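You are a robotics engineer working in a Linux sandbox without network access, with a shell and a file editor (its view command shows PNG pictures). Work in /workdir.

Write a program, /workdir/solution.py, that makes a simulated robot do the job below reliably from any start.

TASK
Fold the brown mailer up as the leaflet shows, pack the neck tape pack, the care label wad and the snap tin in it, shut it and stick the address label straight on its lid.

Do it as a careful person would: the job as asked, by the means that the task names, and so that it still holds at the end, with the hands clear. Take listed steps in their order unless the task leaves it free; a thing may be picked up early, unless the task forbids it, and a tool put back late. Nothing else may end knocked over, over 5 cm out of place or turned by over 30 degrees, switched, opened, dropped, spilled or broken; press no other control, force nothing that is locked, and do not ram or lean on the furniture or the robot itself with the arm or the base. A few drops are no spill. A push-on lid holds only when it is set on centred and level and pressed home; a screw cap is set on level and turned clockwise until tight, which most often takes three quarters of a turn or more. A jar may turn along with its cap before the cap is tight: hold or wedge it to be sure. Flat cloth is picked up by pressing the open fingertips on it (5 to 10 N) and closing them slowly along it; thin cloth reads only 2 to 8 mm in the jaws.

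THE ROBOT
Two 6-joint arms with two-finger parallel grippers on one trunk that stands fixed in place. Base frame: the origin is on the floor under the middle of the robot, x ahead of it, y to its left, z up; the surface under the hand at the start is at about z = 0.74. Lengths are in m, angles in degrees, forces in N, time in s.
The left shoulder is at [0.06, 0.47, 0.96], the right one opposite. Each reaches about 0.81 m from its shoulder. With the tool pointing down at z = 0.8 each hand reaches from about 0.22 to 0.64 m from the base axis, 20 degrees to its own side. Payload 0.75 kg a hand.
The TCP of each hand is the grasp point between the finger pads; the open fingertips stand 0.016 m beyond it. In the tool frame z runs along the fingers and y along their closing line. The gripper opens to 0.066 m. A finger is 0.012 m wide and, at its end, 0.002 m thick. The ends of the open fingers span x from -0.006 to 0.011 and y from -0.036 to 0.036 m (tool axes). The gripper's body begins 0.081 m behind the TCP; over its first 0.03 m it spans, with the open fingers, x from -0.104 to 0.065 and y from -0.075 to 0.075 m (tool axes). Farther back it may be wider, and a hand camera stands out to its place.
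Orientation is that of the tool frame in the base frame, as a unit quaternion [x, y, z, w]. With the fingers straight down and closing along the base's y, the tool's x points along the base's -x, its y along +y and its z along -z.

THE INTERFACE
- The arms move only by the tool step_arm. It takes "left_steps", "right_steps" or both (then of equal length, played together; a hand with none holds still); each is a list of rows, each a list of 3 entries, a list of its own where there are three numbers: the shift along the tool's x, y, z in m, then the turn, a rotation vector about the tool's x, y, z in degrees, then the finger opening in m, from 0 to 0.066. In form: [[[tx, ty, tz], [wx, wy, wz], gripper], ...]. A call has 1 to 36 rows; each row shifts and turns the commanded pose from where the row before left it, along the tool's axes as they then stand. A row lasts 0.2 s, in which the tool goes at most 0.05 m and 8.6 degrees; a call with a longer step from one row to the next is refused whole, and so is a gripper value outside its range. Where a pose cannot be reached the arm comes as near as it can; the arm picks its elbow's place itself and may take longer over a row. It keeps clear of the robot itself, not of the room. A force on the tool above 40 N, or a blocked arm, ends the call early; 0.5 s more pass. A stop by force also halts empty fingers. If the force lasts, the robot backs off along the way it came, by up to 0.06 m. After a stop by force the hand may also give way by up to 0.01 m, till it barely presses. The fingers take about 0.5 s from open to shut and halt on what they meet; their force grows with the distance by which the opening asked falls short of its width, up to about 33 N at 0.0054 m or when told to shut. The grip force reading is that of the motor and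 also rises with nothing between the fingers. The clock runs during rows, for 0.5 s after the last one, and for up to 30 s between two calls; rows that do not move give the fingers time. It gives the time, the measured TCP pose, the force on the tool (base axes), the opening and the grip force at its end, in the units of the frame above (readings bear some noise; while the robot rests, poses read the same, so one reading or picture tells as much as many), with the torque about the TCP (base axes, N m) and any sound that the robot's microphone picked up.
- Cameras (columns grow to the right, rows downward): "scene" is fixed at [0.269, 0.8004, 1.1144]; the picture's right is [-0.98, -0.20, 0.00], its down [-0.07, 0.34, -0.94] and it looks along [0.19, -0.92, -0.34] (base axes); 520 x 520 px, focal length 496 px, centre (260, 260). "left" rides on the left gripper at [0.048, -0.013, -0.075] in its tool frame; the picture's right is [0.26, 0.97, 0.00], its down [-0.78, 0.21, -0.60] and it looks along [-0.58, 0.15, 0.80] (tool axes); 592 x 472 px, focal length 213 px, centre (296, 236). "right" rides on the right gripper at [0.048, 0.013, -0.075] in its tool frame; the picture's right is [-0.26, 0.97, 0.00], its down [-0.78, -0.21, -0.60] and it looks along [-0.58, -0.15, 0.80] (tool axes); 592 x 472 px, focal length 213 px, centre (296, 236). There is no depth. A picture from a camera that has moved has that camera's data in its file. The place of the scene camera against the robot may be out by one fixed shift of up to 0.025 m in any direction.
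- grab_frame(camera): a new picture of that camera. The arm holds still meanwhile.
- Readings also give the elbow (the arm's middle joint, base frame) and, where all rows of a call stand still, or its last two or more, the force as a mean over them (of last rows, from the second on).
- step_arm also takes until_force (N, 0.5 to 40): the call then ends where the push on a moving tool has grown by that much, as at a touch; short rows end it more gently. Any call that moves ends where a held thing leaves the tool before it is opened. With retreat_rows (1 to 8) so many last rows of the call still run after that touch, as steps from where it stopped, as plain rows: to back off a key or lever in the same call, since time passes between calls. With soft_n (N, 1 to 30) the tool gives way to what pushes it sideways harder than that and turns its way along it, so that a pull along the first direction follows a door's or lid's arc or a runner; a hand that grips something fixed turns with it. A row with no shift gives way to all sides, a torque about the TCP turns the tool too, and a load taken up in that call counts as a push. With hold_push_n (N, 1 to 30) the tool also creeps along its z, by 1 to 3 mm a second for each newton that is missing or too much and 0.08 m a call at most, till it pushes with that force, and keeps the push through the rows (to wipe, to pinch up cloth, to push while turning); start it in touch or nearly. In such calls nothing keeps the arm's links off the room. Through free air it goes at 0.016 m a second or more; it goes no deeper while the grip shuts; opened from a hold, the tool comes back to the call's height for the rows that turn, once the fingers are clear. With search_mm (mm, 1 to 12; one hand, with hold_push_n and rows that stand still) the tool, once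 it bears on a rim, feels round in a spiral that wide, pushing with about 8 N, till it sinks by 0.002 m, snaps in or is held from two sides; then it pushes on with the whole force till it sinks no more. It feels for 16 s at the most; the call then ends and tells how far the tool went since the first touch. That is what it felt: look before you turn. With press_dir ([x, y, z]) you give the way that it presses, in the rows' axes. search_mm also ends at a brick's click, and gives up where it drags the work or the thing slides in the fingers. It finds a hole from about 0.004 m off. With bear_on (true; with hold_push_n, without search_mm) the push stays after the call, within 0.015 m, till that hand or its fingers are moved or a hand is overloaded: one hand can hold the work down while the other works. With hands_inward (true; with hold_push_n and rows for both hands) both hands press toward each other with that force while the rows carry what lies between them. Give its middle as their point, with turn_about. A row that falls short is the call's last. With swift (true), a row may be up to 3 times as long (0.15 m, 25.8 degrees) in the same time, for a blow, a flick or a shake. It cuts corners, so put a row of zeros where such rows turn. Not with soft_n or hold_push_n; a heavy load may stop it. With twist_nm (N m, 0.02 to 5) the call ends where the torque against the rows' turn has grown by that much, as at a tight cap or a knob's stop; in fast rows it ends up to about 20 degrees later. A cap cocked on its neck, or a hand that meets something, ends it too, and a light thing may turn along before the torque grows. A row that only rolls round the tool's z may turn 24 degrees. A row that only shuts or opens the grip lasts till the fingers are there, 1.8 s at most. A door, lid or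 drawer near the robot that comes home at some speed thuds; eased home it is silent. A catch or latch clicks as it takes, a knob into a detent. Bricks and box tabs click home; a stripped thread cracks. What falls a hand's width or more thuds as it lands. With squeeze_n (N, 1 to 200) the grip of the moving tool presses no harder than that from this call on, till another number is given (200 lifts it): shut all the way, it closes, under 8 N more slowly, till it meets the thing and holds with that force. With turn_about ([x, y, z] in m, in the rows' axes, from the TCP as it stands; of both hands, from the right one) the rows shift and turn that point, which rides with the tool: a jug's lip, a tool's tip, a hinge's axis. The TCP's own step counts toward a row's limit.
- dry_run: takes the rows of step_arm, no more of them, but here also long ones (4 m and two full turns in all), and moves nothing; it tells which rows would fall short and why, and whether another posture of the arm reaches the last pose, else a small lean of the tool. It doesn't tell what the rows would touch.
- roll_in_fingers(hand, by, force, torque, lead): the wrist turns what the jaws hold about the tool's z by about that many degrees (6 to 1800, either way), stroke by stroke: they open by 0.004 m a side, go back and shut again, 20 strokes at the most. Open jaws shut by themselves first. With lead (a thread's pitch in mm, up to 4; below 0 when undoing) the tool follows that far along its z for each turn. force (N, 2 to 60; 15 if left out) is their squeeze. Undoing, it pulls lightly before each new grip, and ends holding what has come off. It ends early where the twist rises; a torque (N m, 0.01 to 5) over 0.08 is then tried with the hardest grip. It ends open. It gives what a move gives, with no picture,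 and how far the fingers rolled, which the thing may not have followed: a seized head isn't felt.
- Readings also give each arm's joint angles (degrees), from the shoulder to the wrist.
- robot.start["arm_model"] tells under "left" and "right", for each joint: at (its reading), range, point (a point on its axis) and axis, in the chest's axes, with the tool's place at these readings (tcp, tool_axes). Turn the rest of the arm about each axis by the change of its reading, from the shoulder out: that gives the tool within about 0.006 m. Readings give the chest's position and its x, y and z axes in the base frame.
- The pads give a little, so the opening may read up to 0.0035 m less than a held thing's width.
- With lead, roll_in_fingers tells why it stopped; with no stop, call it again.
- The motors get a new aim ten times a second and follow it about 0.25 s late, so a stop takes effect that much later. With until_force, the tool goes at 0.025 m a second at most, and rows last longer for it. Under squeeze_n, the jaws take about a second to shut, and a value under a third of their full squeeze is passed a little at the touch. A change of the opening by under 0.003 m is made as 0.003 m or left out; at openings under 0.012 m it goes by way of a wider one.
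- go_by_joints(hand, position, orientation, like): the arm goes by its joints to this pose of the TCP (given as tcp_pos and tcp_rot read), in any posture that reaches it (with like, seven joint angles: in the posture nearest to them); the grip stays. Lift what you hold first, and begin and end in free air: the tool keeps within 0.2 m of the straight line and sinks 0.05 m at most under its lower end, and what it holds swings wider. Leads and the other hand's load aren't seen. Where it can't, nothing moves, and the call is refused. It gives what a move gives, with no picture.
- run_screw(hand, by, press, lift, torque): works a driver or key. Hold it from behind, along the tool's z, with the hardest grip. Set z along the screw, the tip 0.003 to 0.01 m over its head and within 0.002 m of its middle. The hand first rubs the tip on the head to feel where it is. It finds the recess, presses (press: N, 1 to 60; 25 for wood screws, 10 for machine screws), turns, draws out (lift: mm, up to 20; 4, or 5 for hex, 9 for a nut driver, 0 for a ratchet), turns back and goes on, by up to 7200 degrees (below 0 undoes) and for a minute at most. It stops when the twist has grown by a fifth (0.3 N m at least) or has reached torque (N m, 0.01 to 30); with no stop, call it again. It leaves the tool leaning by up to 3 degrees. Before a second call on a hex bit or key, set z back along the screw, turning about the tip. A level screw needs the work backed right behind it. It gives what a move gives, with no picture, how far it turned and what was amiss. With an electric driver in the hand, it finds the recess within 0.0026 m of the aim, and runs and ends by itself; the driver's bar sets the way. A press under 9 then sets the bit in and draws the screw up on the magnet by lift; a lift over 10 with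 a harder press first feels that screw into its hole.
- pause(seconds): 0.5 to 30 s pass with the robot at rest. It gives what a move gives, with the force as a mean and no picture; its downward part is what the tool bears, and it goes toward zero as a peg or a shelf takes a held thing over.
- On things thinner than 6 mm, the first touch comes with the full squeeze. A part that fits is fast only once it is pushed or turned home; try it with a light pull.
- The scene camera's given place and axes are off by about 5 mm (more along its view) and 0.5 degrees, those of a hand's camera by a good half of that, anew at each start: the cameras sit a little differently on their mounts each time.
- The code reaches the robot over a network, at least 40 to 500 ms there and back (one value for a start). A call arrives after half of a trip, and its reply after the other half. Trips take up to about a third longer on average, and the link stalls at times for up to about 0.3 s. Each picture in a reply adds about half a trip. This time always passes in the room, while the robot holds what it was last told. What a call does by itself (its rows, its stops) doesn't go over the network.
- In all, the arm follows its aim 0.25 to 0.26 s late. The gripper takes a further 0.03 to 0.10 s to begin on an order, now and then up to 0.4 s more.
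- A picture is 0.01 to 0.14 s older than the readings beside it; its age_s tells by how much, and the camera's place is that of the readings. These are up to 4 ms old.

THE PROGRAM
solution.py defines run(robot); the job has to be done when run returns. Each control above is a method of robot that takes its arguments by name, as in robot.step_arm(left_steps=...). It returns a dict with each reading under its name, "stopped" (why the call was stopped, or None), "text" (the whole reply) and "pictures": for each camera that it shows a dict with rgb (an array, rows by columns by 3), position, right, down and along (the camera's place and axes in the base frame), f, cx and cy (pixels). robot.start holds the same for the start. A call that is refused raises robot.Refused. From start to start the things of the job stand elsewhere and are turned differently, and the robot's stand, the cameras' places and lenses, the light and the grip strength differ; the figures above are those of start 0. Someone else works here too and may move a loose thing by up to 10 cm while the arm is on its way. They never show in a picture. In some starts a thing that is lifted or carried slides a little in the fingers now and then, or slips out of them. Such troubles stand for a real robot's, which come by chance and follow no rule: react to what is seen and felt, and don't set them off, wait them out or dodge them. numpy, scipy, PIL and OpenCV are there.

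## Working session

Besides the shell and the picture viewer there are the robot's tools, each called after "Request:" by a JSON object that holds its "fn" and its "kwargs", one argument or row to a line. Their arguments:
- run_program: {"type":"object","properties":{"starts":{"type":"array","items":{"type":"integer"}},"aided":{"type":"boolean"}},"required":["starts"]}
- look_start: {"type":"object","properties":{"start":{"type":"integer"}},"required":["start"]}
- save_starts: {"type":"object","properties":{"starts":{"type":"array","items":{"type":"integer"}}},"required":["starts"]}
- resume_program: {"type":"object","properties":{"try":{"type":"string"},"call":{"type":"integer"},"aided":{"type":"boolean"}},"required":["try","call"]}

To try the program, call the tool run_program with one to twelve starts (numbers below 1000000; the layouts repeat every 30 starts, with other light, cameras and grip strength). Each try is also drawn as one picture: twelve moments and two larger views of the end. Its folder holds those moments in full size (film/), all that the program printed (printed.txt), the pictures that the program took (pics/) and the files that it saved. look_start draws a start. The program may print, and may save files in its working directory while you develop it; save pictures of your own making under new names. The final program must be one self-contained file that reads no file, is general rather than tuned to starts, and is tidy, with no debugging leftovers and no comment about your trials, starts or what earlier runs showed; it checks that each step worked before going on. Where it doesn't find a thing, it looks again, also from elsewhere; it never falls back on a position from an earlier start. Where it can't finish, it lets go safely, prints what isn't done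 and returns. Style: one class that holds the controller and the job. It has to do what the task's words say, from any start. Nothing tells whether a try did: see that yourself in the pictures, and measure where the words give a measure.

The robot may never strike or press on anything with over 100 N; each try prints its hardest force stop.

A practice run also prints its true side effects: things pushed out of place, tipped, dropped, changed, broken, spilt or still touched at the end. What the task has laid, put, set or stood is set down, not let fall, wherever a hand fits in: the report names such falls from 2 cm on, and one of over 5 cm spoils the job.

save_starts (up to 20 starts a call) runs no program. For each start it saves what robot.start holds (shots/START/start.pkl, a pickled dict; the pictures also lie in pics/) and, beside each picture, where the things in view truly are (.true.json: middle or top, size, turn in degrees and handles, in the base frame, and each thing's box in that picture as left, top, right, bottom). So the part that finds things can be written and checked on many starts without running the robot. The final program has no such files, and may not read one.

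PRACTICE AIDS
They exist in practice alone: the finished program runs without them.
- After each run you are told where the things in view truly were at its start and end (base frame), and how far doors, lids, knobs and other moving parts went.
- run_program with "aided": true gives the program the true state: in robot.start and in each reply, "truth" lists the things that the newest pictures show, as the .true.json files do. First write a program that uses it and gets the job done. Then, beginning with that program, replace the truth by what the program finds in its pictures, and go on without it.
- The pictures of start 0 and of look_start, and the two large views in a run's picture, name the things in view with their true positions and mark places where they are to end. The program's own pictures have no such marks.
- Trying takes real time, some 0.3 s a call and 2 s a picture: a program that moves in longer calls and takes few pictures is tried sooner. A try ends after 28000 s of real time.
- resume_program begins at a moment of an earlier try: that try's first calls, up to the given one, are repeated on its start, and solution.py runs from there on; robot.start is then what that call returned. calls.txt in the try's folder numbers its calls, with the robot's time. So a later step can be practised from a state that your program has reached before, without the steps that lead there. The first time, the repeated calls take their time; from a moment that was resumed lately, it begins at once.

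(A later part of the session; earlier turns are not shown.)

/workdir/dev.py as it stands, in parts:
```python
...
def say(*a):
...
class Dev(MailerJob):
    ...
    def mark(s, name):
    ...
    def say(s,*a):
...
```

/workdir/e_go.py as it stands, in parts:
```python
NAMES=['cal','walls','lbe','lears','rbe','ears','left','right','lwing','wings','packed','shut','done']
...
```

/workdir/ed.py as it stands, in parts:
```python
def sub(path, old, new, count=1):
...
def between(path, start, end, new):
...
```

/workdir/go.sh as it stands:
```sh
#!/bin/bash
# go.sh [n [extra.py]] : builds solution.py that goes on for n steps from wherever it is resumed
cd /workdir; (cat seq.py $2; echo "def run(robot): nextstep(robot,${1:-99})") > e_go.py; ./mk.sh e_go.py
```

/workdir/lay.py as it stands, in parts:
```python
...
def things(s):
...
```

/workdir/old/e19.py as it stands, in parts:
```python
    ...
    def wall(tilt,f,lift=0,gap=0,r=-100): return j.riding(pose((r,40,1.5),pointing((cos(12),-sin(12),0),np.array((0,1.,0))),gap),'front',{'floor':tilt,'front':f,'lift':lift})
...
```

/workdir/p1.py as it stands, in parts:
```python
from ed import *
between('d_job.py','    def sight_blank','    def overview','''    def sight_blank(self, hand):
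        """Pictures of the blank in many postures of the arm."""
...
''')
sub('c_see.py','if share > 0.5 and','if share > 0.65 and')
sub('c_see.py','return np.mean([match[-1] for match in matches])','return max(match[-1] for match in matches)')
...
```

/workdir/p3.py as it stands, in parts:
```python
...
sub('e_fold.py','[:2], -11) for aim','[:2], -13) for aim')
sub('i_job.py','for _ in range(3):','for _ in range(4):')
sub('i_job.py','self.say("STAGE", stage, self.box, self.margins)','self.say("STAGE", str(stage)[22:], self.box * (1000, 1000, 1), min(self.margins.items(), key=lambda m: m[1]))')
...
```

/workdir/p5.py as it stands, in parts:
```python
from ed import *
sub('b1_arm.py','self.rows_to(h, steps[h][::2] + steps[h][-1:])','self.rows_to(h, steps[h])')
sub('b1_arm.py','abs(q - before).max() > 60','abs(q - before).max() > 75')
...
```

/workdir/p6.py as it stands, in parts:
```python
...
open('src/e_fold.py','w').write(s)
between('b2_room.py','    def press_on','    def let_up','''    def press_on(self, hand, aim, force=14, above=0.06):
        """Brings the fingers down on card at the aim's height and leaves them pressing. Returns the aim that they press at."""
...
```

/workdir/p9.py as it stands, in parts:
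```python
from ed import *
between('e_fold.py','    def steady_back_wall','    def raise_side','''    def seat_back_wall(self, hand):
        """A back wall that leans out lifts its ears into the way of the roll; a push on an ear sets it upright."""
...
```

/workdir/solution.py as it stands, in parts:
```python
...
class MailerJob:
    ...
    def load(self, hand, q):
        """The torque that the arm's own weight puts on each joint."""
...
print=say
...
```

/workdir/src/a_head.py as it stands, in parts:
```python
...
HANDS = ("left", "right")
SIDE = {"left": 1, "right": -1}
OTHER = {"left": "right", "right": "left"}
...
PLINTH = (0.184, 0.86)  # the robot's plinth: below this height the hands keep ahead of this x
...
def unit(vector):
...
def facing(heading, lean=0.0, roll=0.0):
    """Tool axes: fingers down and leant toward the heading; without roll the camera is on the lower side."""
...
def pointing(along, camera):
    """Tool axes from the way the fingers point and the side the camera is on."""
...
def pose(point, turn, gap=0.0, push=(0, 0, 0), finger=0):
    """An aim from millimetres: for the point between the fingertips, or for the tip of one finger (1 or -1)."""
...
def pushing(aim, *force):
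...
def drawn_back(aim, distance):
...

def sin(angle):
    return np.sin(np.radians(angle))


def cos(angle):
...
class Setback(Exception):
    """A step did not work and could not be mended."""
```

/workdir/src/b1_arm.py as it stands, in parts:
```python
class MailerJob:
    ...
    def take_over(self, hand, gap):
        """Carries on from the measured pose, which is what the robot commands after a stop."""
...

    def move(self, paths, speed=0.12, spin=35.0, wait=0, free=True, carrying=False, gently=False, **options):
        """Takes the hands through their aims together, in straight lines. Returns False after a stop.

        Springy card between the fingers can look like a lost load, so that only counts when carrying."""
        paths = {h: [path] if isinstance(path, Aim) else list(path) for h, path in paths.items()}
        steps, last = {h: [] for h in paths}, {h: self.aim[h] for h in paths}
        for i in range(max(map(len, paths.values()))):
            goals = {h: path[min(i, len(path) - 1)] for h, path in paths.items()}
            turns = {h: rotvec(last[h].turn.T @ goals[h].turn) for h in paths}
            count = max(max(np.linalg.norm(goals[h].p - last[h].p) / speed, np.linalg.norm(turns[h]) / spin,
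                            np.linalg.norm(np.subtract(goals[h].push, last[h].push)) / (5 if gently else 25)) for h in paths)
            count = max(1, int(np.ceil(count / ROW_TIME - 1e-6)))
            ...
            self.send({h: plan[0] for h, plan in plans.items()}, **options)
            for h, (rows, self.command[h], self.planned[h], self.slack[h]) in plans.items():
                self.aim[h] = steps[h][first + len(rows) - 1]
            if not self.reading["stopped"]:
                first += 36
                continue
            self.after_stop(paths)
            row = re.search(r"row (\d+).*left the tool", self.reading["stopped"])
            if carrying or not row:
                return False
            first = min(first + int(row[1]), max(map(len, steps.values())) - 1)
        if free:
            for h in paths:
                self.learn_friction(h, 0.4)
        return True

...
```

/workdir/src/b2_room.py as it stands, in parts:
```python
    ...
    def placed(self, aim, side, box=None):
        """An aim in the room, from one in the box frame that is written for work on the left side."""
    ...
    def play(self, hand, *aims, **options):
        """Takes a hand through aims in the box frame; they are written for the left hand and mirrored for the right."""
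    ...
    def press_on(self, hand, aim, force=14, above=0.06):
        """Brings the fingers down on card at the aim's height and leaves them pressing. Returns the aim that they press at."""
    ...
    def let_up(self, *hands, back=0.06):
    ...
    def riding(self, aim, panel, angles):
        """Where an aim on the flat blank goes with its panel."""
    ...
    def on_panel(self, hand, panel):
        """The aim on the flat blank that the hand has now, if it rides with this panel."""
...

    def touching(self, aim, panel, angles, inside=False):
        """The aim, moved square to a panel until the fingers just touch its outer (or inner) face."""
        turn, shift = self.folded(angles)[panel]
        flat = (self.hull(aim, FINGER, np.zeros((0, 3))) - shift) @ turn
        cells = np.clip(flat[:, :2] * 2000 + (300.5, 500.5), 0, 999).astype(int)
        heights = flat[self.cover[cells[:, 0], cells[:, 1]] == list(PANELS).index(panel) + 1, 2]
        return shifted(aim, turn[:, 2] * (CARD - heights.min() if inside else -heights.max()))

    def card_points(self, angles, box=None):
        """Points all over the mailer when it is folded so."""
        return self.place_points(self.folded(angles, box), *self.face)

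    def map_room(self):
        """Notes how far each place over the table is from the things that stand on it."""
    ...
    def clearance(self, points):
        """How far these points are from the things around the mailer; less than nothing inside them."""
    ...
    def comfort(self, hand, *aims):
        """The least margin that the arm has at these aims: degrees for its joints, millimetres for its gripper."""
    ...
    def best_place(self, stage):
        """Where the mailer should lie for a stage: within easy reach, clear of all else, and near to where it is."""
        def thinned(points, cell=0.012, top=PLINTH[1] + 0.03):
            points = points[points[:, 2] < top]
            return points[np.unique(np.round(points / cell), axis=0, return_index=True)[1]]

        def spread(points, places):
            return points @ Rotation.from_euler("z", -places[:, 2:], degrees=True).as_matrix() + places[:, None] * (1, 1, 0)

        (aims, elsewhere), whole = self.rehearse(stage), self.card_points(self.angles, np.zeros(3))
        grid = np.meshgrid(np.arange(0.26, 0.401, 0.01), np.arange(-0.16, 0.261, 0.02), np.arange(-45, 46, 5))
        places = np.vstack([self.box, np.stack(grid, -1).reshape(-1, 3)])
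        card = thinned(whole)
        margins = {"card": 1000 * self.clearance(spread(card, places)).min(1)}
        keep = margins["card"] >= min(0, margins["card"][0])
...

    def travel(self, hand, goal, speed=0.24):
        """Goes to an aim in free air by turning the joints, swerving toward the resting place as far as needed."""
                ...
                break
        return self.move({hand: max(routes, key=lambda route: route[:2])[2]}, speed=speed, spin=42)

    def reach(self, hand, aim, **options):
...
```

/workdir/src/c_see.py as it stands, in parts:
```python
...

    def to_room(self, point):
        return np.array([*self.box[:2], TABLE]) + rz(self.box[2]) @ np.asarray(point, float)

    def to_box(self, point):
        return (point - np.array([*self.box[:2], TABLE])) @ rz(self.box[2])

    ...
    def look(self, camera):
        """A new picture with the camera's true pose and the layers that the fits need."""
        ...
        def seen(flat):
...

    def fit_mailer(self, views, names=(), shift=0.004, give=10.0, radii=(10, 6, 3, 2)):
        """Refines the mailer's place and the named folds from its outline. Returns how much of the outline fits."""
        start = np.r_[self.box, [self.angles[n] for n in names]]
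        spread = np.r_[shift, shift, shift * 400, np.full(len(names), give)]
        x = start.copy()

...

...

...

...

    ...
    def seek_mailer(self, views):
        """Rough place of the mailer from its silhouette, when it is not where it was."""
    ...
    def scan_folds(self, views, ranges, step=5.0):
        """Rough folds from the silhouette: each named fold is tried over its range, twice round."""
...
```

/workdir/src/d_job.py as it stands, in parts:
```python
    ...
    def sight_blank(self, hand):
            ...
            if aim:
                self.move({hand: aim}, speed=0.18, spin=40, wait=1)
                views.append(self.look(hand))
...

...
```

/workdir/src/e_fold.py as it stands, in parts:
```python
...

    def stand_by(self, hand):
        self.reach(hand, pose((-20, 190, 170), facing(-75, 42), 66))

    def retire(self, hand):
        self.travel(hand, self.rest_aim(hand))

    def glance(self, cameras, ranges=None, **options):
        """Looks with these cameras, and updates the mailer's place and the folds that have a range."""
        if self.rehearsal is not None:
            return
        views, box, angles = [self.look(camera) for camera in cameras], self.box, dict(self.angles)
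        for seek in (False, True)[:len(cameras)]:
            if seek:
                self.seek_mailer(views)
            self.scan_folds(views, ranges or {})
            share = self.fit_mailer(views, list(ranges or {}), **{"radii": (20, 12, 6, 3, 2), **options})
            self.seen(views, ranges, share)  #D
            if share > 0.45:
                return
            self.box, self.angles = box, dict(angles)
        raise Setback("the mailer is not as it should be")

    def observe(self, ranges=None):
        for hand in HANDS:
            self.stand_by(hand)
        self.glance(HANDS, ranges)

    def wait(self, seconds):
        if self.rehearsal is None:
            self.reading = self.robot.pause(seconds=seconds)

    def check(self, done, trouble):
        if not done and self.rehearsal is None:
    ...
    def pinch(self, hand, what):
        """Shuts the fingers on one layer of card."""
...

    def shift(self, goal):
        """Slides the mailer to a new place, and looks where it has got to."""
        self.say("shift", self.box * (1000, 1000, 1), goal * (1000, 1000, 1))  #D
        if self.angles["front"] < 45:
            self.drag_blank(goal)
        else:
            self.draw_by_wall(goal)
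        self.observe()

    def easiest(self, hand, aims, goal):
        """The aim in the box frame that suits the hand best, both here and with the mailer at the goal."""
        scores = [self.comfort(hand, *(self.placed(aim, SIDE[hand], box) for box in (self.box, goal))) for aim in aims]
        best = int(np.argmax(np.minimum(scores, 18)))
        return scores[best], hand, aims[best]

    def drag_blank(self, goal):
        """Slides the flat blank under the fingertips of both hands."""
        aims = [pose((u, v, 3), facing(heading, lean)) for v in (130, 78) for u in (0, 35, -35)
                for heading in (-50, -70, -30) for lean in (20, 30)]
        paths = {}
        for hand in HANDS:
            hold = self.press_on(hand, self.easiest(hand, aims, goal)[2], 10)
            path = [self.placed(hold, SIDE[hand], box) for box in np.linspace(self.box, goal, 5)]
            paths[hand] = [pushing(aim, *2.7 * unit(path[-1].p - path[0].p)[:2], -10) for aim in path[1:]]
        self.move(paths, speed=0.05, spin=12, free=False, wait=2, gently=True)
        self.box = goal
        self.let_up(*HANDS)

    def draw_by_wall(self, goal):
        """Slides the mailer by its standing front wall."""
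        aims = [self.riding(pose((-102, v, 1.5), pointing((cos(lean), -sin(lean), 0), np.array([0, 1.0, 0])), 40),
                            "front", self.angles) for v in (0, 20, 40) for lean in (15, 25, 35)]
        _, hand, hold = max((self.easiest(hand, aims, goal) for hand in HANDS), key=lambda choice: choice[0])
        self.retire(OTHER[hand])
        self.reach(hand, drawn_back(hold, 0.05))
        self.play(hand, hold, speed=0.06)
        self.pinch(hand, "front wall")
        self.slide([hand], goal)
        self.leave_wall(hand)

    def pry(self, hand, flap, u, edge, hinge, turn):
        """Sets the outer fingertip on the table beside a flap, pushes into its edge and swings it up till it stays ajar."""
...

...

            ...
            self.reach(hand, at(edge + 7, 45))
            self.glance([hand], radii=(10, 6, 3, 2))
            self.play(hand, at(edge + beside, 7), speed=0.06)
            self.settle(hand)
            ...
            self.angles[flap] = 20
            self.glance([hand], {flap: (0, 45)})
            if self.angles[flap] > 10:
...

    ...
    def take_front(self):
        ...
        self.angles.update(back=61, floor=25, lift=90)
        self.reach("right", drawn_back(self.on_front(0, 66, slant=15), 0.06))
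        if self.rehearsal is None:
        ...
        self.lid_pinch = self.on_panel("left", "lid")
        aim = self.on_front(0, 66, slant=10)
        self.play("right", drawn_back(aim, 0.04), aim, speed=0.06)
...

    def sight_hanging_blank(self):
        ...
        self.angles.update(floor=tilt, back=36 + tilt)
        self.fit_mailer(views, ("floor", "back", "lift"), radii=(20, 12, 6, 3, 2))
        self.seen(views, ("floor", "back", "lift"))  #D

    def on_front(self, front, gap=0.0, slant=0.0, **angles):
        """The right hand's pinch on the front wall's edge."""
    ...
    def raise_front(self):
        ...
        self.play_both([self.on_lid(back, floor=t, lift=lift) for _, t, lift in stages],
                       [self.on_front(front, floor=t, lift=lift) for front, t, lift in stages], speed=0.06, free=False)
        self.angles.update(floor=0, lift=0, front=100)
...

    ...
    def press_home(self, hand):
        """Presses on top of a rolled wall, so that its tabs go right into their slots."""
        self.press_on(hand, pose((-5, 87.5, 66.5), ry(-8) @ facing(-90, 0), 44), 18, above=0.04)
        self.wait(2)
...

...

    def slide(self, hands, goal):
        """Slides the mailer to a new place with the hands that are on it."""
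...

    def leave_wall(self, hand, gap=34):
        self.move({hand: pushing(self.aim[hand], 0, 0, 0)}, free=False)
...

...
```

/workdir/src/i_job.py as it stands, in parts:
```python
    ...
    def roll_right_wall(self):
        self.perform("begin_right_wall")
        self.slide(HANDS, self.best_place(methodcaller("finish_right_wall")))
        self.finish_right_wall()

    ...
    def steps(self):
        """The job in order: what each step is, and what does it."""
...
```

```bash
cd /workdir && cp -r src src_bak_106 && python3 - <<'E'
from ed import *
sub('b1_arm.py','free=True, carrying=False, gently=False','free=True, gently=False')
sub('b1_arm.py','Springy card between the fingers can look like a lost load, so that only counts when carrying."""','Springy card between the fingers can look like a lost load, so the hands go on after such a stop."""')
sub('b1_arm.py','if carrying or not row:','if not row:')
between('b2_room.py','    def touching(','    def card_points','')
between('c_see.py','    def to_room(','    def to_box','')
sub('b2_room.py','def travel(self, hand, goal, speed=0.24):','def travel(self, hand, goal, speed=0.24, wait=0):')
sub('b2_room.py','speed=speed, spin=42)','speed=speed, spin=42, wait=wait)')
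sub('d_job.py','self.move({hand: aim}, speed=0.18, spin=40, wait=1)','self.travel(hand, aim, speed=0.18, wait=1)')
sub('e_fold.py','''        """Looks with these cameras, and updates the mailer's place and the folds that have a range."""''','''        """Looks with these cameras, and updates the mailer's place and the folds that have a range.

        One camera in the midst of a fold may see too little of the outline; then the expected angles stand."""''')
sub('e_fold.py','''        raise Setback("the mailer is not as it should be")
''','''        self.check(ranges and len(cameras) == 1, "the mailer is not as it should be")
''')
sub('e_fold.py','self.glance([hand], {flap: (0, 45)})','self.glance([hand], {flap: (20, 20)})')
sub('e_fold.py','pose((-5, 87.5, 66.5)','pose((-5, 85.5, 66.5)')
sub('e_fold.py','''        self.reach("right", drawn_back(self.on_front(0, 66, slant=15), 0.06))''','''        self.reach("right", drawn_back(self.on_front(self.angles["front"], 66, slant=15), 0.06))''')
sub('e_fold.py','aim = self.on_front(0, 66, slant=10)','aim = self.on_front(self.angles["front"], 66, slant=10)')
sub('e_fold.py','''[self.on_front(front, floor=t, lift=lift) for front, t, lift in stages], speed=0.06, free=False)''','''[self.on_front(max(front, self.angles["front"]), floor=t, lift=lift) for front, t, lift in stages],
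                       speed=0.06, free=False)''')
E
grep -n "to_room" dev.py seq.py reh.py; cat reh.py | head -30; cat mk.sh
```

```text
from off import load
import numpy as np,sys,glob
g,j=load(glob.glob('/workdir/runs/099_start3/cal.pkl')[0]); mc=g['methodcaller']; j.way_back={}; j.adrift=set()
for st in [('raise_walls',),('fold_ear','left','back'),('fold_ear','left','front'),('fold_ear','right','back'),('fold_ear','right','front'),('roll_left_wall',),('begin_right_wall',),('finish_right_wall',),('fold_lid_flaps','left'),('fold_lid_flaps','right'),('pack',),('shut_and_label',)]:
    b=j.best_place(mc(*st)); j.box=b; print(st,np.round(b*(100,100,1)),min(j.margins.items(),key=lambda m:m[1]))
    j.rehearsal=[]; j.elsewhere=[]; mc(*st)(j); j.rehearsal=None
for A in ((50,53,63),(90,70,108),(48,5,15)):
    j.angles.update({'left outer':A[0],'left top':A[1],'left inner':A[2],'lid':-30,'right outer':0,'right top':0,'right inner':0}); b=j.best_place(mc('roll_left_wall')); print(A,np.round(b*(100,100,1)),j.margins)
#!/bin/bash
cd /workdir; cat $(LC_ALL=C ls src/*.py) dev.py $1 wrap.py > solution.py; python3 -c "import ast;ast.parse(open('solution.py').read())"
```

```bash
cd /workdir && cat > mv.py <<'E'
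import pickle,glob,re,sys,numpy as np
import solution as S
for D in sorted(glob.glob(f'runs/{sys.argv[1]}*')):
    fs=sorted(glob.glob(D+'/view*.pkl')+glob.glob(D+'/find*.pkl'),key=lambda f:int(re.findall(r'\d+',f)[-1])); last={}; o=[]
    for f in fs:
        T=pickle.load(open(f,'rb'))[3]; n=int(re.findall(r'\d+',f)[-1])
        for k in ('trim board','snap tin','care label wad','neck tape pack','label feeder','mailer leaflet','cloth dish'):
            if k in T:
                p=np.array([*T[k]['centre'][:2],T[k].get('yaw',0)/1000])
                if k in last and 0.004<np.linalg.norm(p-last[k])<0.15 and (k not in S.BERTHS or np.linalg.norm(p-last[k])<0.11): o.append(f'{k.split()[-1]}@{T[k]["n"]} {np.round(1000*(p-last[k])).astype(int)}')
                last[k]=p
    print(D,'; '.join(o))
E
python3 mv.py 106; python3 mv.py 099; grep -n "shift\|STAGE\|MARK" runs/106_start17/out.txt | cut -c1-100 | head -24
```

```text
runs/106_start0 wad@559 [ 0  4 -2]; tin@575 [ 4 42  4]; wad@575 [ 0 41  4]; pack@575 [ 7 42  5]
runs/106_start1 tin@602 [63  4  1]; wad@602 [62  4  2]; pack@602 [65  4  1]
runs/106_start10 
runs/106_start12 pack@609 [ 1 -6  2]; tin@625 [-3 20 -1]; wad@625 [-2 21 -1]; pack@625 [-4 19 -1]
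runs/106_start13 tin@581 [10 52  0]; tin@621 [-13  25   4]; wad@621 [-16  25   4]; pack@621 [-8 24  4]
runs/106_start14 
runs/106_start17 tin@61 [6 1 3]; wad@61 [10  2  3]; tin@320 [22  0 11]; wad@320 [34  4 11]; pack@320 [ 9 -6 11]; board@393 [27  0 14]; tin@634 [13 46 11]; pack@634 [23 46 10]; tin@672 [ 3  3 -1]; wad@672 [ 4  3 -1]
runs/106_start5 pack@536 [ 0 -4  1]; tin@552 [-19  26   5]; wad@552 [-23  27   4]; pack@552 [-14  26   5]
runs/106_start6 tin@140 [4 2 1]; pack@140 [4 4 1]; tin@153 [7 2 1]; wad@153 [7 1 1]; pack@153 [7 3 1]; board@535 [12  5  2]; tin@588 [-2  1  4]
runs/106_start7 tin@569 [-12  18   9]; wad@569 [-19  18   8]; pack@569 [-4 19  9]
runs/106_start8 
runs/106_start9 
runs/099_start1 
runs/099_start11 tin@571 [ 21 -22   0]; tin@611 [ 8 46  8]; wad@611 [ 1 48  8]
runs/099_start12 
runs/099_start17 tin@61 [7 1 4]; wad@61 [12  2  4]; pack@61 [2 0 4]; board@62 [7 1 4]; tin@308 [23  0 12]; wad@308 [36  5 12]; pack@308 [10 -7 12]
runs/099_start2 
runs/099_start3 tin@666 [24 43  0]; wad@666 [22 48  1]; pack@666 [24 40  0]
runs/099_start4 
9:MARK cal call 46 t 88.9
10:    shift [344.5 128.7  18.9] [310.  80.   0.]
13:    shift [324.4  83.5   5.2] [310.  80.   0.]
16:    shift [319.4  81.3   3.7] [310.  80.   0.]
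19:    STAGE 'raise_walls') [314.   78.9   2.1] ('card', 3)
67:MARK walls call 200 t 404.3
68:    STAGE 'fold_ear', 'left', 'back') [320.6  90.3   2.6] ('left ease', 3)
72:MARK lbe call 221 t 461.6
73:    STAGE 'fold_ear', 'left', 'front') [322.3  90.9   2.1] ('card', 9)
77:MARK lears call 242 t 522.4
78:    shift [322.2  89.6   1.8] [280.  80.   0.]
82:    STAGE 'fold_ear', 'right', 'back') [282.7  77.    0.6] ('right room', 5)
86:MARK rbe call 275 t 606.0
87:    shift [286.7  76.9   1.6] [320. 100.  15.]
91:    STAGE 'fold_ear', 'right', 'front') [319.4 103.1  15.6] ('left room', 9)
95:MARK ears call 308 t 690.0
96:    shift [324.7 103.5  17.5] [380.  80. -30.]
100:    STAGE 'roll_left_wall') [377.8  76.3 -27.8] ('right ease', 6)
124:MARK left call 392 t 863.3
125:    shift [372.6  71.7 -26.6] [280.  80.   0.]
129:    STAGE 'begin_right_wall') [281.3  82.9   0.4] ('right ease', 6)
152:MARK right call 472 t 1023.4
153:    STAGE 'fold_lid_flaps', 'left') [365.7  56.8  -0.1] ('right ease', 16)
168:MARK lwing call 514 t 1131.7
```

```bash
cd /workdir && cat off.py; ls shots; cat lay.py | head -30; python3 - <<'E'
import json,glob
for f in glob.glob('/workdir/shots/17/**/*.true.json',recursive=True)[:1]:
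    d=json.load(open(f)); print(f, type(d)); print([ (t['name']) for t in (d if isinstance(d,list) else d['things'])])
E
nproc
```

```text
import glob,pickle,numpy as np,os
os.makedirs('/tmp/off',exist_ok=True)
def load(state='/workdir/runs/010_start5/cal.pkl'):
    g={}
    src=''.join(open(f).read() for f in sorted(glob.glob('/workdir/src/*.py'))+['/workdir/dev.py']); g['SRC']=src
    src=src.replace("open('moves.pkl'","open('/tmp/off/moves.pkl'").replace("open('trace.txt'","open('/tmp/off/trace.txt'").replace("open('out.txt','w')","__import__('sys').stdout")
    exec(compile(src,'sol','exec'),g)
    class R: start={}; Refused=Exception
    return g,g['Dev'](R(),state)


def check(g,j,tag,aims,angles={}):
    from scipy.spatial.distance import cdist
    C=j.card_points(angles,j.box); names=list(g['PANELS']); P={}; o=tag+': '
    for h,a in aims.items():
        pts=j.hull(a); P[h]=pts; d=cdist(pts,C).min(0)
        near=sorted(((d[j.face[1]==i].min(),n) for i,n in enumerate(names)))[:3]
        q=j.joints_for(h,a.p,a.turn)
        o+=f"{h[0]} q={None if q is None else np.round(q).astype(int)} ease={j.comfort(h,a):.0f} low={1000*(pts[:,2].min()-0.74):.0f} "+' '.join(f'{k}:{v*1000:.0f}' for v,k in near if v<0.02)+' | '
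    if len(P)==2: o+=f"hands {1000*cdist(*P.values()).min():.0f}"
    print(o)
def show(b,n=5):
    print(len(b))
    for x in b[:n]: print('   ',round(x[1]*1000),round(x[2]),np.array(x[3])*1000,x[4:7])
0
1
10
11
12
13
14
15
16
17
18
19
2
3
4
5
6
7
8
9
import json,glob,numpy as np,cv2
exec(open('src/a_head.py').read().split('class MailerJob')[0])
def things(s):
    T={}
    for f in glob.glob(f'shots/{s}/pics/*.true.json'):
        d=json.load(open(f))
        for t in (d if isinstance(d,list) else d.get('things',d.get('truth',[]))): T[t['name']]=t
    return T
if __name__=='__main__':
  ims=[];names=set()
  for s in range(20):
    T=things(s); names|=set(T)
    im=np.full((330,480,3),255,np.uint8)
    def px(p): p=np.asarray(p); return np.round(np.stack([240-p[...,1]*400,330-(p[...,0]-0.05)*400],-1)).astype(np.int32)
    m=T['brown mailer']
    for P in PANELS.values(): cv2.polylines(im,[px(P.outline@rz(m['yaw']+90)[:2,:2].T+m['centre'][:2])],True,(40,100,160))
    for n,t in T.items():
        if n.startswith('brown') or 'size' not in t: continue
        c=np.array([[1,1],[1,-1],[-1,-1],[-1,1]])*np.array(t['size'][:2])/2
        cv2.polylines(im,[px(c@rz(t.get('yaw',0))[:2,:2].T+t['centre'][:2])],True,(0,0,0))
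    cv2.line(im,tuple(px([0.15,1])),tuple(px([0.15,-1])),(0,0,255))
    for y in(.47,-.47): cv2.circle(im,tuple(px([0.06,y])),240,(0,200,0))
    cv2.putText(im,f"{s} {m['centre'][:2]} {m['yaw']+90:.0f}",(5,15),0,0.5,(0,0,0))
    ims.append(im)
  print([n for n in names if not n.startswith('brown')])
  cv2.imwrite('dbg/a.png',np.vstack([np.hstack(ims[i:i+4]) for i in range(0,20,4)]))
/workdir/shots/17/pics/000_scene.true.json <class 'dict'>
['brown mailer', 'neck tape pack', 'brown mailer inside', 'care label wad', 'snap tin', 'address label', 'brown mailer right front ear', 'brown mailer front wall', 'brown mailer right outer wall', 'brown mailer right wall top', 'brown mailer right inner wall', 'trim board', 'brown mailer left inner wall', 'brown mailer right back ear', 'brown mailer left front ear', 'brown mailer back wall']
2
```

```bash
cd /workdir && cat > sim_place.py <<'E'
import sys,glob,numpy as np
from off import load
from lay import things
from multiprocessing import Pool
ST=[('raise_walls',),('fold_ear','left','back'),('fold_ear','left','front'),('fold_ear','right','back'),('fold_ear','right','front'),('roll_left_wall',),('begin_right_wall',),('finish_right_wall',),('fold_lid_flaps','left'),('fold_lid_flaps','right'),('pack',),('shut_and_label',)]
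def one(s):
    g,j=load('/workdir/runs/106_start5/cal.pkl'); mc=g['methodcaller']; T=things(s); m=T['brown mailer']
    j.errors={h:0*e for h,e in j.errors.items()}
    j.box=np.array([*m['centre'][:2],m['yaw']+90.]); j.places={}
    for n,k in (('label','address label'),('board','trim board'))+tuple((n,n) for n in g['BERTHS']):
        t=T.get(k) or T['snap tin']; j.places[n]=np.array([*t['centre'][:2],g['wrap'](t['yaw']+(90 if n=='label' else 0)+0,180)-(90 if n=='label' else 0)])
    j.places['label'][2]=g['wrap'](T['address label']['yaw']+90,180)+90 if 0 else j.places['label'][2]
    y=T['address label']['yaw']; j.places['label'][2]=g['wrap'](y+90,180)-90
    j.map_room(); o=[]
    for st in ST:
        for _ in range(3):
            b=j.best_place(mc(*st))
            if b is j.box: break
            way=j.way_to(b) if hasattr(j,'way_to') else [b]
            P=np.vstack([np.linspace(a,c,12) for a,c in zip([j.box]+list(way),way)])
            def cl(p):
                c=j.card_points(j.angles,p); c=c[c[:,0]>0.2]; return 1000*j.clearance(c).min()
            c=[cl(p) for p in P]
            if min(c)<min(c[0],0)-1: o.append(f'{"".join(w[0] for w in "_".join(st).split("_"))}:way{min(c):.0f}(from {c[0]:.0f})')
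            j.box=b
        k,v=min(j.margins.items(),key=lambda m:m[1])
        if v<3: o.append(f'{"".join(w[0] for w in "_".join(st).split("_"))}:{k}={v}')
        j.rehearsal=[]; j.elsewhere=[]; mc(*st)(j); j.rehearsal=None
    return f'{s}: '+' '.join(o)
if __name__=='__main__':
    for l in Pool(2).imap(one,[int(a) for a in sys.argv[1:]] or range(20)): print(l,flush=True)
E
time python3 sim_place.py
```

```text
0: 
1: 
2: 
3: 
4: 
5: 
6: 
7: 
8: 
9: rw:way-37(from -14)
10: 
11: rw:way-10(from 18)
12: 
13: 
14: 
15: rw:way-18(from -16)
16: 
17: 
18: 
19: 
real	3m32.074s
user	6m5.692s
sys	0m26.968s
```

```bash
cd /workdir && grep "find board" runs/106_start*/out.txt | cut -c1-150; cat > t17.py <<'E'
from off import load
import numpy as np
g,j=load('/workdir/runs/106_start17/ears.pkl'); mc=g['methodcaller']
print(j.places, j.box)
b=j.best_place(mc('roll_left_wall')); print(b,j.margins)
for p in np.linspace(j.box,b,9):
    c=j.card_points(j.angles,p); c=c[c[:,0]>0.2]; k=j.clearance(c); print(np.round(p*(1000,1000,1)),round(1000*k.min()),c[k.argmin()]*1000)
E
python3 t17.py; sed -n '/^309 /,/^321 /p' runs/106_start17/trace.txt | cut -c1-140; sed -n 94,100p runs/106_start17/out.txt | cut -c1-200
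```

```text
runs/106_start0/out.txt:[40] find board [1.0, 1.0] [508.2 271.9  10.6] err [-0.8 -2.1 -1.4] (0.744, 0, 0)
runs/106_start1/out.txt:[40] find board [0.93, 0.93] [369.2 449.4  76.8] err [-11.8   3.4  -0.2] (0.744, 0, 0)
runs/106_start12/out.txt:[40] find board [0.96, 0.95] [494.6 452.2  19.1] err [-5.4  8.2  1.1] (0.744, 0, 0)
runs/106_start13/out.txt:[40] find board [1.0, 1.0] [491.6 299.9   0.9] err [-1.4  0.9 -0.1] (0.744, 0, 0)
runs/106_start14/out.txt:[40] find board [0.86, 0.78] [364.8 419.2 109.2] err [2.8 2.3 1.2] (0.744, 0, 0)
runs/106_start17/out.txt:[40] find board [1.0, 1.0] [362.3 432.6  12.8] err [-4.7 -2.4 -1.2] (0.744, 0, 0)
runs/106_start5/out.txt:[40] find board [0.94, 0.94] [484.1 394.9 134.7] err [3.1 2.9 0.7] (0.744, 0, 0)
runs/106_start6/out.txt:[40] find board [0.99, 0.97] [463.7 307.6  85.6] err [-3.3 -0.4 -0.4] (0.744, 0, 0)
runs/106_start7/out.txt:[40] find board [0.97, 0.97] [490.1 219.3  83.4] err [ 7.1 -4.7 -0.6] (0.744, 0, 0)
runs/106_start8/out.txt:[40] find board [0.95, 0.95] [460.3 371.   -2.8] err [-6.7  1.   0.2] (0.744, 0, 0)
runs/106_start9/out.txt:[36] find board [1.0, 1.0] [490.3 459.4  65.6] err [ 1.3  1.4 -0.4] (0.744, 0, 2)
{'board': array([   0.4,    0.4, -167.2]), 'neck tape pack': array([   0.3,    0.5, -169.6]), 'care label wad': array([   0.4,    0.4, -162.9]), 'snap tin': array([   0.4,    0.4, -176.6]), 'label': array([  0.4,  -0.2, -69.4])} [ 0.3  0.1 17.5]
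[  0.4   0.1 -30. ] {'card': 36, 'way': 12, 'left room': 39, 'left ease': 8, 'right room': 75, 'right ease': 6}
[325. 103.  17.] 21 [ 417.3 -105.9  741.5]
[332. 101.  12.] -5 [334.8 330.5 741.5]
[339.  98.   6.] 1 [348.7 327.2 741.5]
[345.  95.  -0.] 8 [ 393.1 -130.3  741.5]
[352.  92.  -6.] 7 [ 376.5 -137.   741.5]
[359.  89. -12.] 9 [ 359.7 -141.2  741.5]
[366.  86. -18.] 13 [ 342.8 -142.9  741.5]
[373.  83. -24.] 22 [ 330.3 -138.5  741.5]
[380.  80. -30.] 35 [ 314.5 -135.9  741.5]
309 t695 retire>travel lx10 [ 82.2 242.5 239. ] F[-6  3 -3] g66.0 
310 t698 draw_by_wall>travel rx8 [-57.4 -40.3  89.8] F[-4 -8  1] g39.7 
311 t700 shift>draw_by_wall rx5 [-56.5 -19.5  45.2] F[ -4 -10   3] g39.7 
312 t701 pinch>grip rx2 [-54.4 -16.5  45.3] F[ 1 -2  6] g2.2 
313 t705 draw_by_wall>slide rx18 [-56.2 -20.4  46.4] F[ -4 -11   1] g2.2 
314 t707 draw_by_wall>leave_wall rx1 [-56.2 -20.   46.8] F[ -4 -10   2] g2.2 
315 t708 leave_wall>grip rx2 [-56.2 -20.1  46.2] F[-2 -3  2] g34.1 
316 t710 draw_by_wall>leave_wall rx4 [-57.6 -48.3 116.4] F[ 4 10 -3] g34.1 
317 t713 stand_by>travel lx14 [-19.  190.7 172.4] F[-10   2   1] g66.0 
318 t716 stand_by>travel rx11 [ -21.4 -188.4  170. ] F[ 4  8 -3] g66.0 
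321 t720 stand_by>travel rx2 [ -20.4 -189.4  169.2] F[ 1  7 -3] g66.0 
      fit 1.01 [324.7 103.5  17.5] {'front': 89.6, 'back': 88.1, 'lid': -32.2, 'right front ear': 86.1}
MARK ears call 308 t 690.0
    shift [324.7 103.5  17.5] [380.  80. -30.]
    pinch front wall 2.2
[320] see box [0.383, 0.082, 0.741] -28 t0 F=90? B=86? L=-32? lfe=85 lbe=87 rfe=83 rbe=86 lw=15 | l[ -9.9 196.2 172.6] F[-9  1  1] r[ -28.5 -183.2  170. ] F[ 4  8 -3]
      fit 0.58 [377.8  76.3 -27.8] {}
    STAGE 'roll_left_wall') [377.8  76.3 -27.8] ('right ease', 6)
```

```bash
cd /workdir && python3 - <<'E'
from ed import *
between('b2_room.py','        def thinned(points','        (aims, elsewhere), whole','')
sub('a_head.py','def sin(angle):','''def thinned(points, cell=0.012, top=PLINTH[1] + 0.03):
    """One point for each cell that these points fill, up to a height."""
    points = points[points[:, 2] < top]
    return points[np.unique(np.round(points / cell), axis=0, return_index=True)[1]]


def spread_out(points, places):
    """Points that go with the mailer, for each of these places of it."""
    return points @ Rotation.from_euler("z", -places[:, 2:], degrees=True).as_matrix() + places[:, None] * (1, 1, 0)


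def sin(angle):''')
sub('b2_room.py','spread(','spread_out(',0)
sub('b2_room.py','    def travel(','''    def way_to(self, goal):
        """Places for the mailer to slide through to a goal, in a bow if it would else brush something."""
        card, t = thinned(self.card_points(self.angles, np.zeros(3)), 0.006), np.linspace(0, 1, 17)[1:, None]

        def way(bow):
            return self.box + t * (goal - self.box) + np.sqrt(4 * t * (1 - t)) * bow * (0.001, 0.001, 0.5)

        def cost(bow):
            return np.exp(-self.clearance(spread_out(card, way(bow))).min(1) / 0.005).mean() + np.linalg.norm(bow) / 400

        return way(min(map(np.array, product((0, -10, 10, -20, 20), repeat=3)), key=cost))

    def travel(''')
between('e_fold.py','    def shift(self, goal):','    def pry(','''    def shift(self, goal):
        """Slides the mailer to a new place, and looks where it has got to."""
        self.say("shift", self.box * (1000, 1000, 1), goal * (1000, 1000, 1), "bow", (self.way_to(goal)[7] - (self.box + goal) / 2) * (1000, 1000, 1))  #D
        if self.angles["front"] < 45:
            self.drag_blank(self.way_to(goal))
        else:
            self.draw_by_wall(self.way_to(goal))
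        self.observe()

    def easiest(self, hand, aims, way):
        """The aim in the box frame that suits the hand best, with the mailer here and along its way."""
        scores = [self.comfort(hand, *(self.placed(aim, SIDE[hand], box) for box in (self.box, *way[::-8]))) for aim in aims]
        best = int(np.argmax(np.minimum(scores, 18)))
        return scores[best], hand, aims[best]

    def drag_blank(self, way):
        """Slides the flat blank under the fingertips of both hands."""
        aims = [pose((u, v, 3), facing(heading, lean)) for v in (130, 78) for u in (0, 35, -35)
                for heading in (-50, -70, -30) for lean in (20, 30)]
        paths = {}
        for hand in HANDS:
            hold = self.press_on(hand, self.easiest(hand, aims, way)[2], 10)
            path = [self.placed(hold, SIDE[hand], box) for box in (self.box, *way[1::2])]
            paths[hand] = [pushing(b, *2.7 * unit(b.p - a.p)[:2], -10) for a, b in zip(path, path[1:])]
        self.move(paths, speed=0.05, spin=12, free=False, wait=2, gently=True)
        self.box = way[-1]
        self.let_up(*HANDS)

    def draw_by_wall(self, way):
        """Slides the mailer by its standing front wall."""
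        aims = [self.riding(pose((-102, v, 1.5), pointing((cos(lean), -sin(lean), 0), np.array([0, 1.0, 0])), 40),
                            "front", self.angles) for v in (0, 20, 40) for lean in (15, 25, 35)]
        _, hand, hold = max((self.easiest(hand, aims, way) for hand in HANDS), key=lambda choice: choice[0])
        self.retire(OTHER[hand])
        self.reach(hand, drawn_back(hold, 0.05))
        self.play(hand, hold, speed=0.06)
        self.pinch(hand, "front wall")
        self.slide([hand], way)
        self.leave_wall(hand)

''')
between('e_fold.py','    def slide(','    def leave_wall','''    def slide(self, hands, way):
        """Slides the mailer through these places with the hands that are on it."""
        holds = {hand: self.on_panel(hand, "floor") for hand in hands}
        self.box = way[-1]
        self.move({hand: [self.placed(hold, SIDE[hand], box) for box in way] for hand, hold in holds.items()},
                  speed=0.06, spin=15, free=False, wait=2)

''')
sub('i_job.py','self.slide(HANDS, self.best_place(methodcaller("finish_right_wall")))','self.slide(HANDS, [self.best_place(methodcaller("finish_right_wall"))])')
E
cat >> t17.py <<'E'
import time; t=time.time(); W=j.way_to(b); print(time.time()-t)
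for p in W:
    c=j.card_points(j.angles,p); c=c[c[:,0]>0.2]; k=j.clearance(c); print(np.round(p*(1000,1000,1)),round(1000*k.min()),end='; ')
E
python3 t17.py | tail -2; python3 sim_place.py 9 11 15 17 6
```

```text
0.2749347686767578
[319.  97.  12.] 11; [318.  94.   8.] 7; [319.  91.   5.] 9; [321.  89.   1.] 10; [323.  87.  -2.] 10; [326.  85.  -5.] 9; [329.  83.  -8.] 9; [332.  82. -11.] 11; [336.  80. -14.] 16; [340.  79. -17.] 21; [344.  78. -20.] 26; [349.  77. -22.] 31; [354.  77. -25.] 34; [360.  76. -27.] 32; [367.  77. -29.] 33; [380.  80. -30.] 35; 9: 
11: 
15: 
17: 
6: 
```

```bash
cd /workdir && cat > e70.py <<'E'
def cold(robot,state,box,angles,ranges,first,last):
    j=Dev(robot,state); j.reading=robot.start; j.way_back={}
    for h in HANDS: j.take_over(h,robot.start[f'{h}_finger_gap'])
    j.adrift=set(HANDS); j.box=np.array(box,float); j.angles.update(angles); j.observe(ranges)
    for n,(_,f) in list(zip(NAMES,j.steps()))[NAMES.index(first):NAMES.index(last)+1]:
        f(); j.mark(n)
def nextstep(robot,n):
    cold(robot,'/workdir/runs/106_start9/cal.pkl',(0.3217,0.0705,1.4),{'back':61,'front':49,'left wing':16},{"back": (0, 110), "lid": (-60, 10), "front": (0, 110), "left wing": (0, 45)},'walls','lbe')
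E
./go.sh 1 e70.py; python3 reh.py | cut -c1-110 | head -3
```

```text
('raise_walls',) [31.  8.  0.] ('right room', 9)
('fold_ear', 'left', 'back') [38. 12.  0.] ('left ease', 5)
('fold_ear', 'left', 'front') [38. 12.  0.] ('card', 16)
```

Request:
{"fn": "resume_program", "kwargs": {
  "try": "106_start9",
  "call": 171,
  "aided": true
}}

```text
start 9: the program ran to its end; ended at 584 s after 99 calls; force stops 0; side effects: none; picture: runs/107_start9/film.png
truly, at the start (base frame, m): brown mailer middle [0.392, 0.172, 0.741], turned -65.0 degrees; neck tape pack middle [0.551, 0.43, 0.756], turned -117.0 degrees; brown mailer inside top [0.395, 0.174, 0.743], turned -65.0 degrees; care label wad middle [0.425, 0.487, 0.757], turned -110.0 degrees; snap tin middle [0.485, 0.455, 0.757], turned -114.0 degrees; address label middle [0.415, -0.206, 0.816], turned -69.0 degrees; brown mailer right front ear middle [0.362, 0.031, 0.741], turned to -0.0 degrees (shut 90.0, open 0.0); brown mailer front wall middle [0.312, 0.135, 0.741], turned to 0.0 degrees (shut 90.0, open 0.0); brown mailer right outer wall middle [0.444, 0.059, 0.741], turned to -0.0 degrees (shut 90.0, open 0.0); brown mailer right wall top middle [0.459, 0.027, 0.741], turned to 0.0 degrees (shut 90.0, open 0.0); brown mailer right inner wall middle [0.474, -0.004, 0.741], turned to 0.0 degrees (shut 90.0, open 0.0); brown mailer left inner wall middle [0.309, 0.348, 0.741], turned to 0.0 degrees (shut 90.0, open 0.0); trim board middle [0.489, 0.458, 0.744], turned -114.0 degrees; brown mailer left front ear middle [0.264, 0.24, 0.741], turned to -0.0 degrees (shut 90.0, open 0.0); brown mailer left wall top middle [0.324, 0.317, 0.741], turned to 0.0 degrees (shut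 90.0, open 0.0); brown mailer left back ear middle [0.421, 0.313, 0.741], turned to 0.0 degrees (shut 90.0, open 0.0)
truly, at the end (base frame, m): brown mailer middle [0.329, 0.018, 0.742], turned -95.0 degrees; neck tape pack middle [0.551, 0.43, 0.756], turned -117.0 degrees; brown mailer inside top [0.333, 0.017, 0.743], turned -95.0 degrees; care label wad middle [0.425, 0.487, 0.757], turned -110.0 degrees; snap tin middle [0.485, 0.455, 0.757], turned -114.0 degrees; address label middle [0.416, -0.206, 0.816], turned -69.0 degrees; brown mailer left lid wing middle [0.413, 0.115, 0.856], turned to 13.8 degrees (shut 90.0, open 0.0); brown mailer right lid wing middle [0.4, -0.094, 0.853], turned to 0.1 degrees (shut 90.0, open 0.0); brown mailer left front ear middle [0.275, 0.137, 0.771], turned to -12.6 degrees (shut 90.0, open 0.0); brown mailer right front ear middle [0.255, -0.091, 0.771], turned to -12.6 degrees (shut 90.0, open 0.0); brown mailer right inner wall middle [0.313, -0.176, 0.742], turned to -0.0 degrees (shut 90.0, open 0.0); brown mailer left inner wall middle [0.346, 0.211, 0.742], turned to -0.0 degrees (shut 90.0, open 0.0); brown mailer right wall top middle [0.315, -0.142, 0.742], turned to 0.0 degrees (shut 90.0, open 0.0); brown mailer left wall top middle [0.343, 0.177, 0.742], turned to 0.0 degrees (shut 90.0, open 0.0); brown mailer left back ear middle [0.367, 0.106, 0.771], turned to 86.5 degrees (shut 90.0, open 0.0); brown mailer right outer wall middle [0.318, -0.107, 0.741], turned to -0.0 degrees (shut 90.0, open 0.0)
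truly, parts that move: brown mailer right front ear turns from 90 (shut) to 0 (open) degrees: -0 at the start, -31 to -0 on the way, -12.6 at the end; brown mailer front wall turns from 90 (shut) to 0 (open) degrees: 0 at the start, 0 to 149.4 on the way, 86 at the end; brown mailer right outer wall turns from 90 (shut) to 0 (open) degrees: -0 at the start, -0.8 to 0.8 on the way, -0 at the end; brown mailer right wall top turns from 90 (shut) to 0 (open) degrees: 0 at the start, -0.1 to 0.5 on the way, 0 at the end; brown mailer right inner wall turns from 90 (shut) to 0 (open) degrees: 0 at the start, 0 to 0.1 on the way, -0 at the end; brown mailer left inner wall turns from 90 (shut) to 0 (open) degrees: 0 at the start, 0 to 0 on the way, -0 at the end; brown mailer left front ear turns from 90 (shut) to 0 (open) degrees: -0 at the start, -12.6 to 1 on the way, -12.6 at the end; brown mailer left wall top turns from 90 (shut) to 0 (open) degrees: 0 at the start, 0 to 0 on the way, 0 at the end
```

```bash
cd /workdir && grep -c . runs/107_start9/out.txt; grep "SETBACK\|ERROR\|pinch" runs/107_start9/out.txt; python3 - <<'E'
from ed import *
between('e_fold.py','    def stand_by(','    def retire','''    def stand_by(self, hand, higher=0):
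        self.reach(hand, pose((-20, 190, 170 + higher), facing(-75, 42 - higher / 8), 66))

''')
between('e_fold.py','    def glance(','    def wait(','''    def glance(self, cameras, ranges=None, **options):
        """Updates the mailer's place, and the folds that have a range, from these cameras. Returns whether it could."""
        if self.rehearsal is not None:
            return True
        views, box, angles = [self.look(camera) for camera in cameras], self.box, dict(self.angles)
        for seek in (False, True)[:len(cameras)]:
            if seek:
                self.seek_mailer(views)
            self.scan_folds(views, ranges or {})
            share = self.fit_mailer(views, list(ranges or {}), **options)
            self.seen(views, ranges, share)  #D
            if share > 0.45:
                return True
            self.box, self.angles = box, dict(angles)
        return False

    def observe(self, ranges=None):
        """Looks at the mailer from both sides, and if need be again from higher up."""
        for higher in (0, 60):
            for hand in HANDS:
                self.stand_by(hand, higher)
            if self.glance(HANDS, ranges):
                return
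        raise Setback("the mailer is not as it should be")

''')
sub('e_fold.py','''            self.glance([hand], radii=(10, 6, 3, 2))
''','''            self.check(self.glance([hand], radii=(10, 6, 3, 2)), "the mailer is not where it was")
''')
sub('c_see.py','shift=0.004, give=10.0, radii=(10, 6, 3, 2)):','radii=(20, 12, 6, 3, 2)):')
sub('c_see.py','spread = np.r_[shift, shift, shift * 400, np.full(len(names), give)]','spread = np.r_[0.004, 0.004, 1.6, np.full(len(names), 10.0)]')
sub('e_fold.py','self.fit_mailer(views, ("floor", "back", "lift"), radii=(20, 12, 6, 3, 2))','self.fit_mailer(views, ("floor", "back", "lift"))')
E
grep -n "fit_mailer(" src/*.py | cut -c1-140; ./go.sh; python3 reh.py | wc -l
```

```text
44
    pinch lid 2.0
    pinch front wall 2.3
    pinch front wall 2.3
    pinch back ear 2.0
src/c_see.py:198:    def fit_mailer(self, views, names=(), radii=(20, 12, 6, 3, 2)):
src/e_fold.py:19:            share = self.fit_mailer(views, list(ranges or {}), **options)
src/e_fold.py:199:        self.fit_mailer(views, ("floor", "back", "lift"))
15
```

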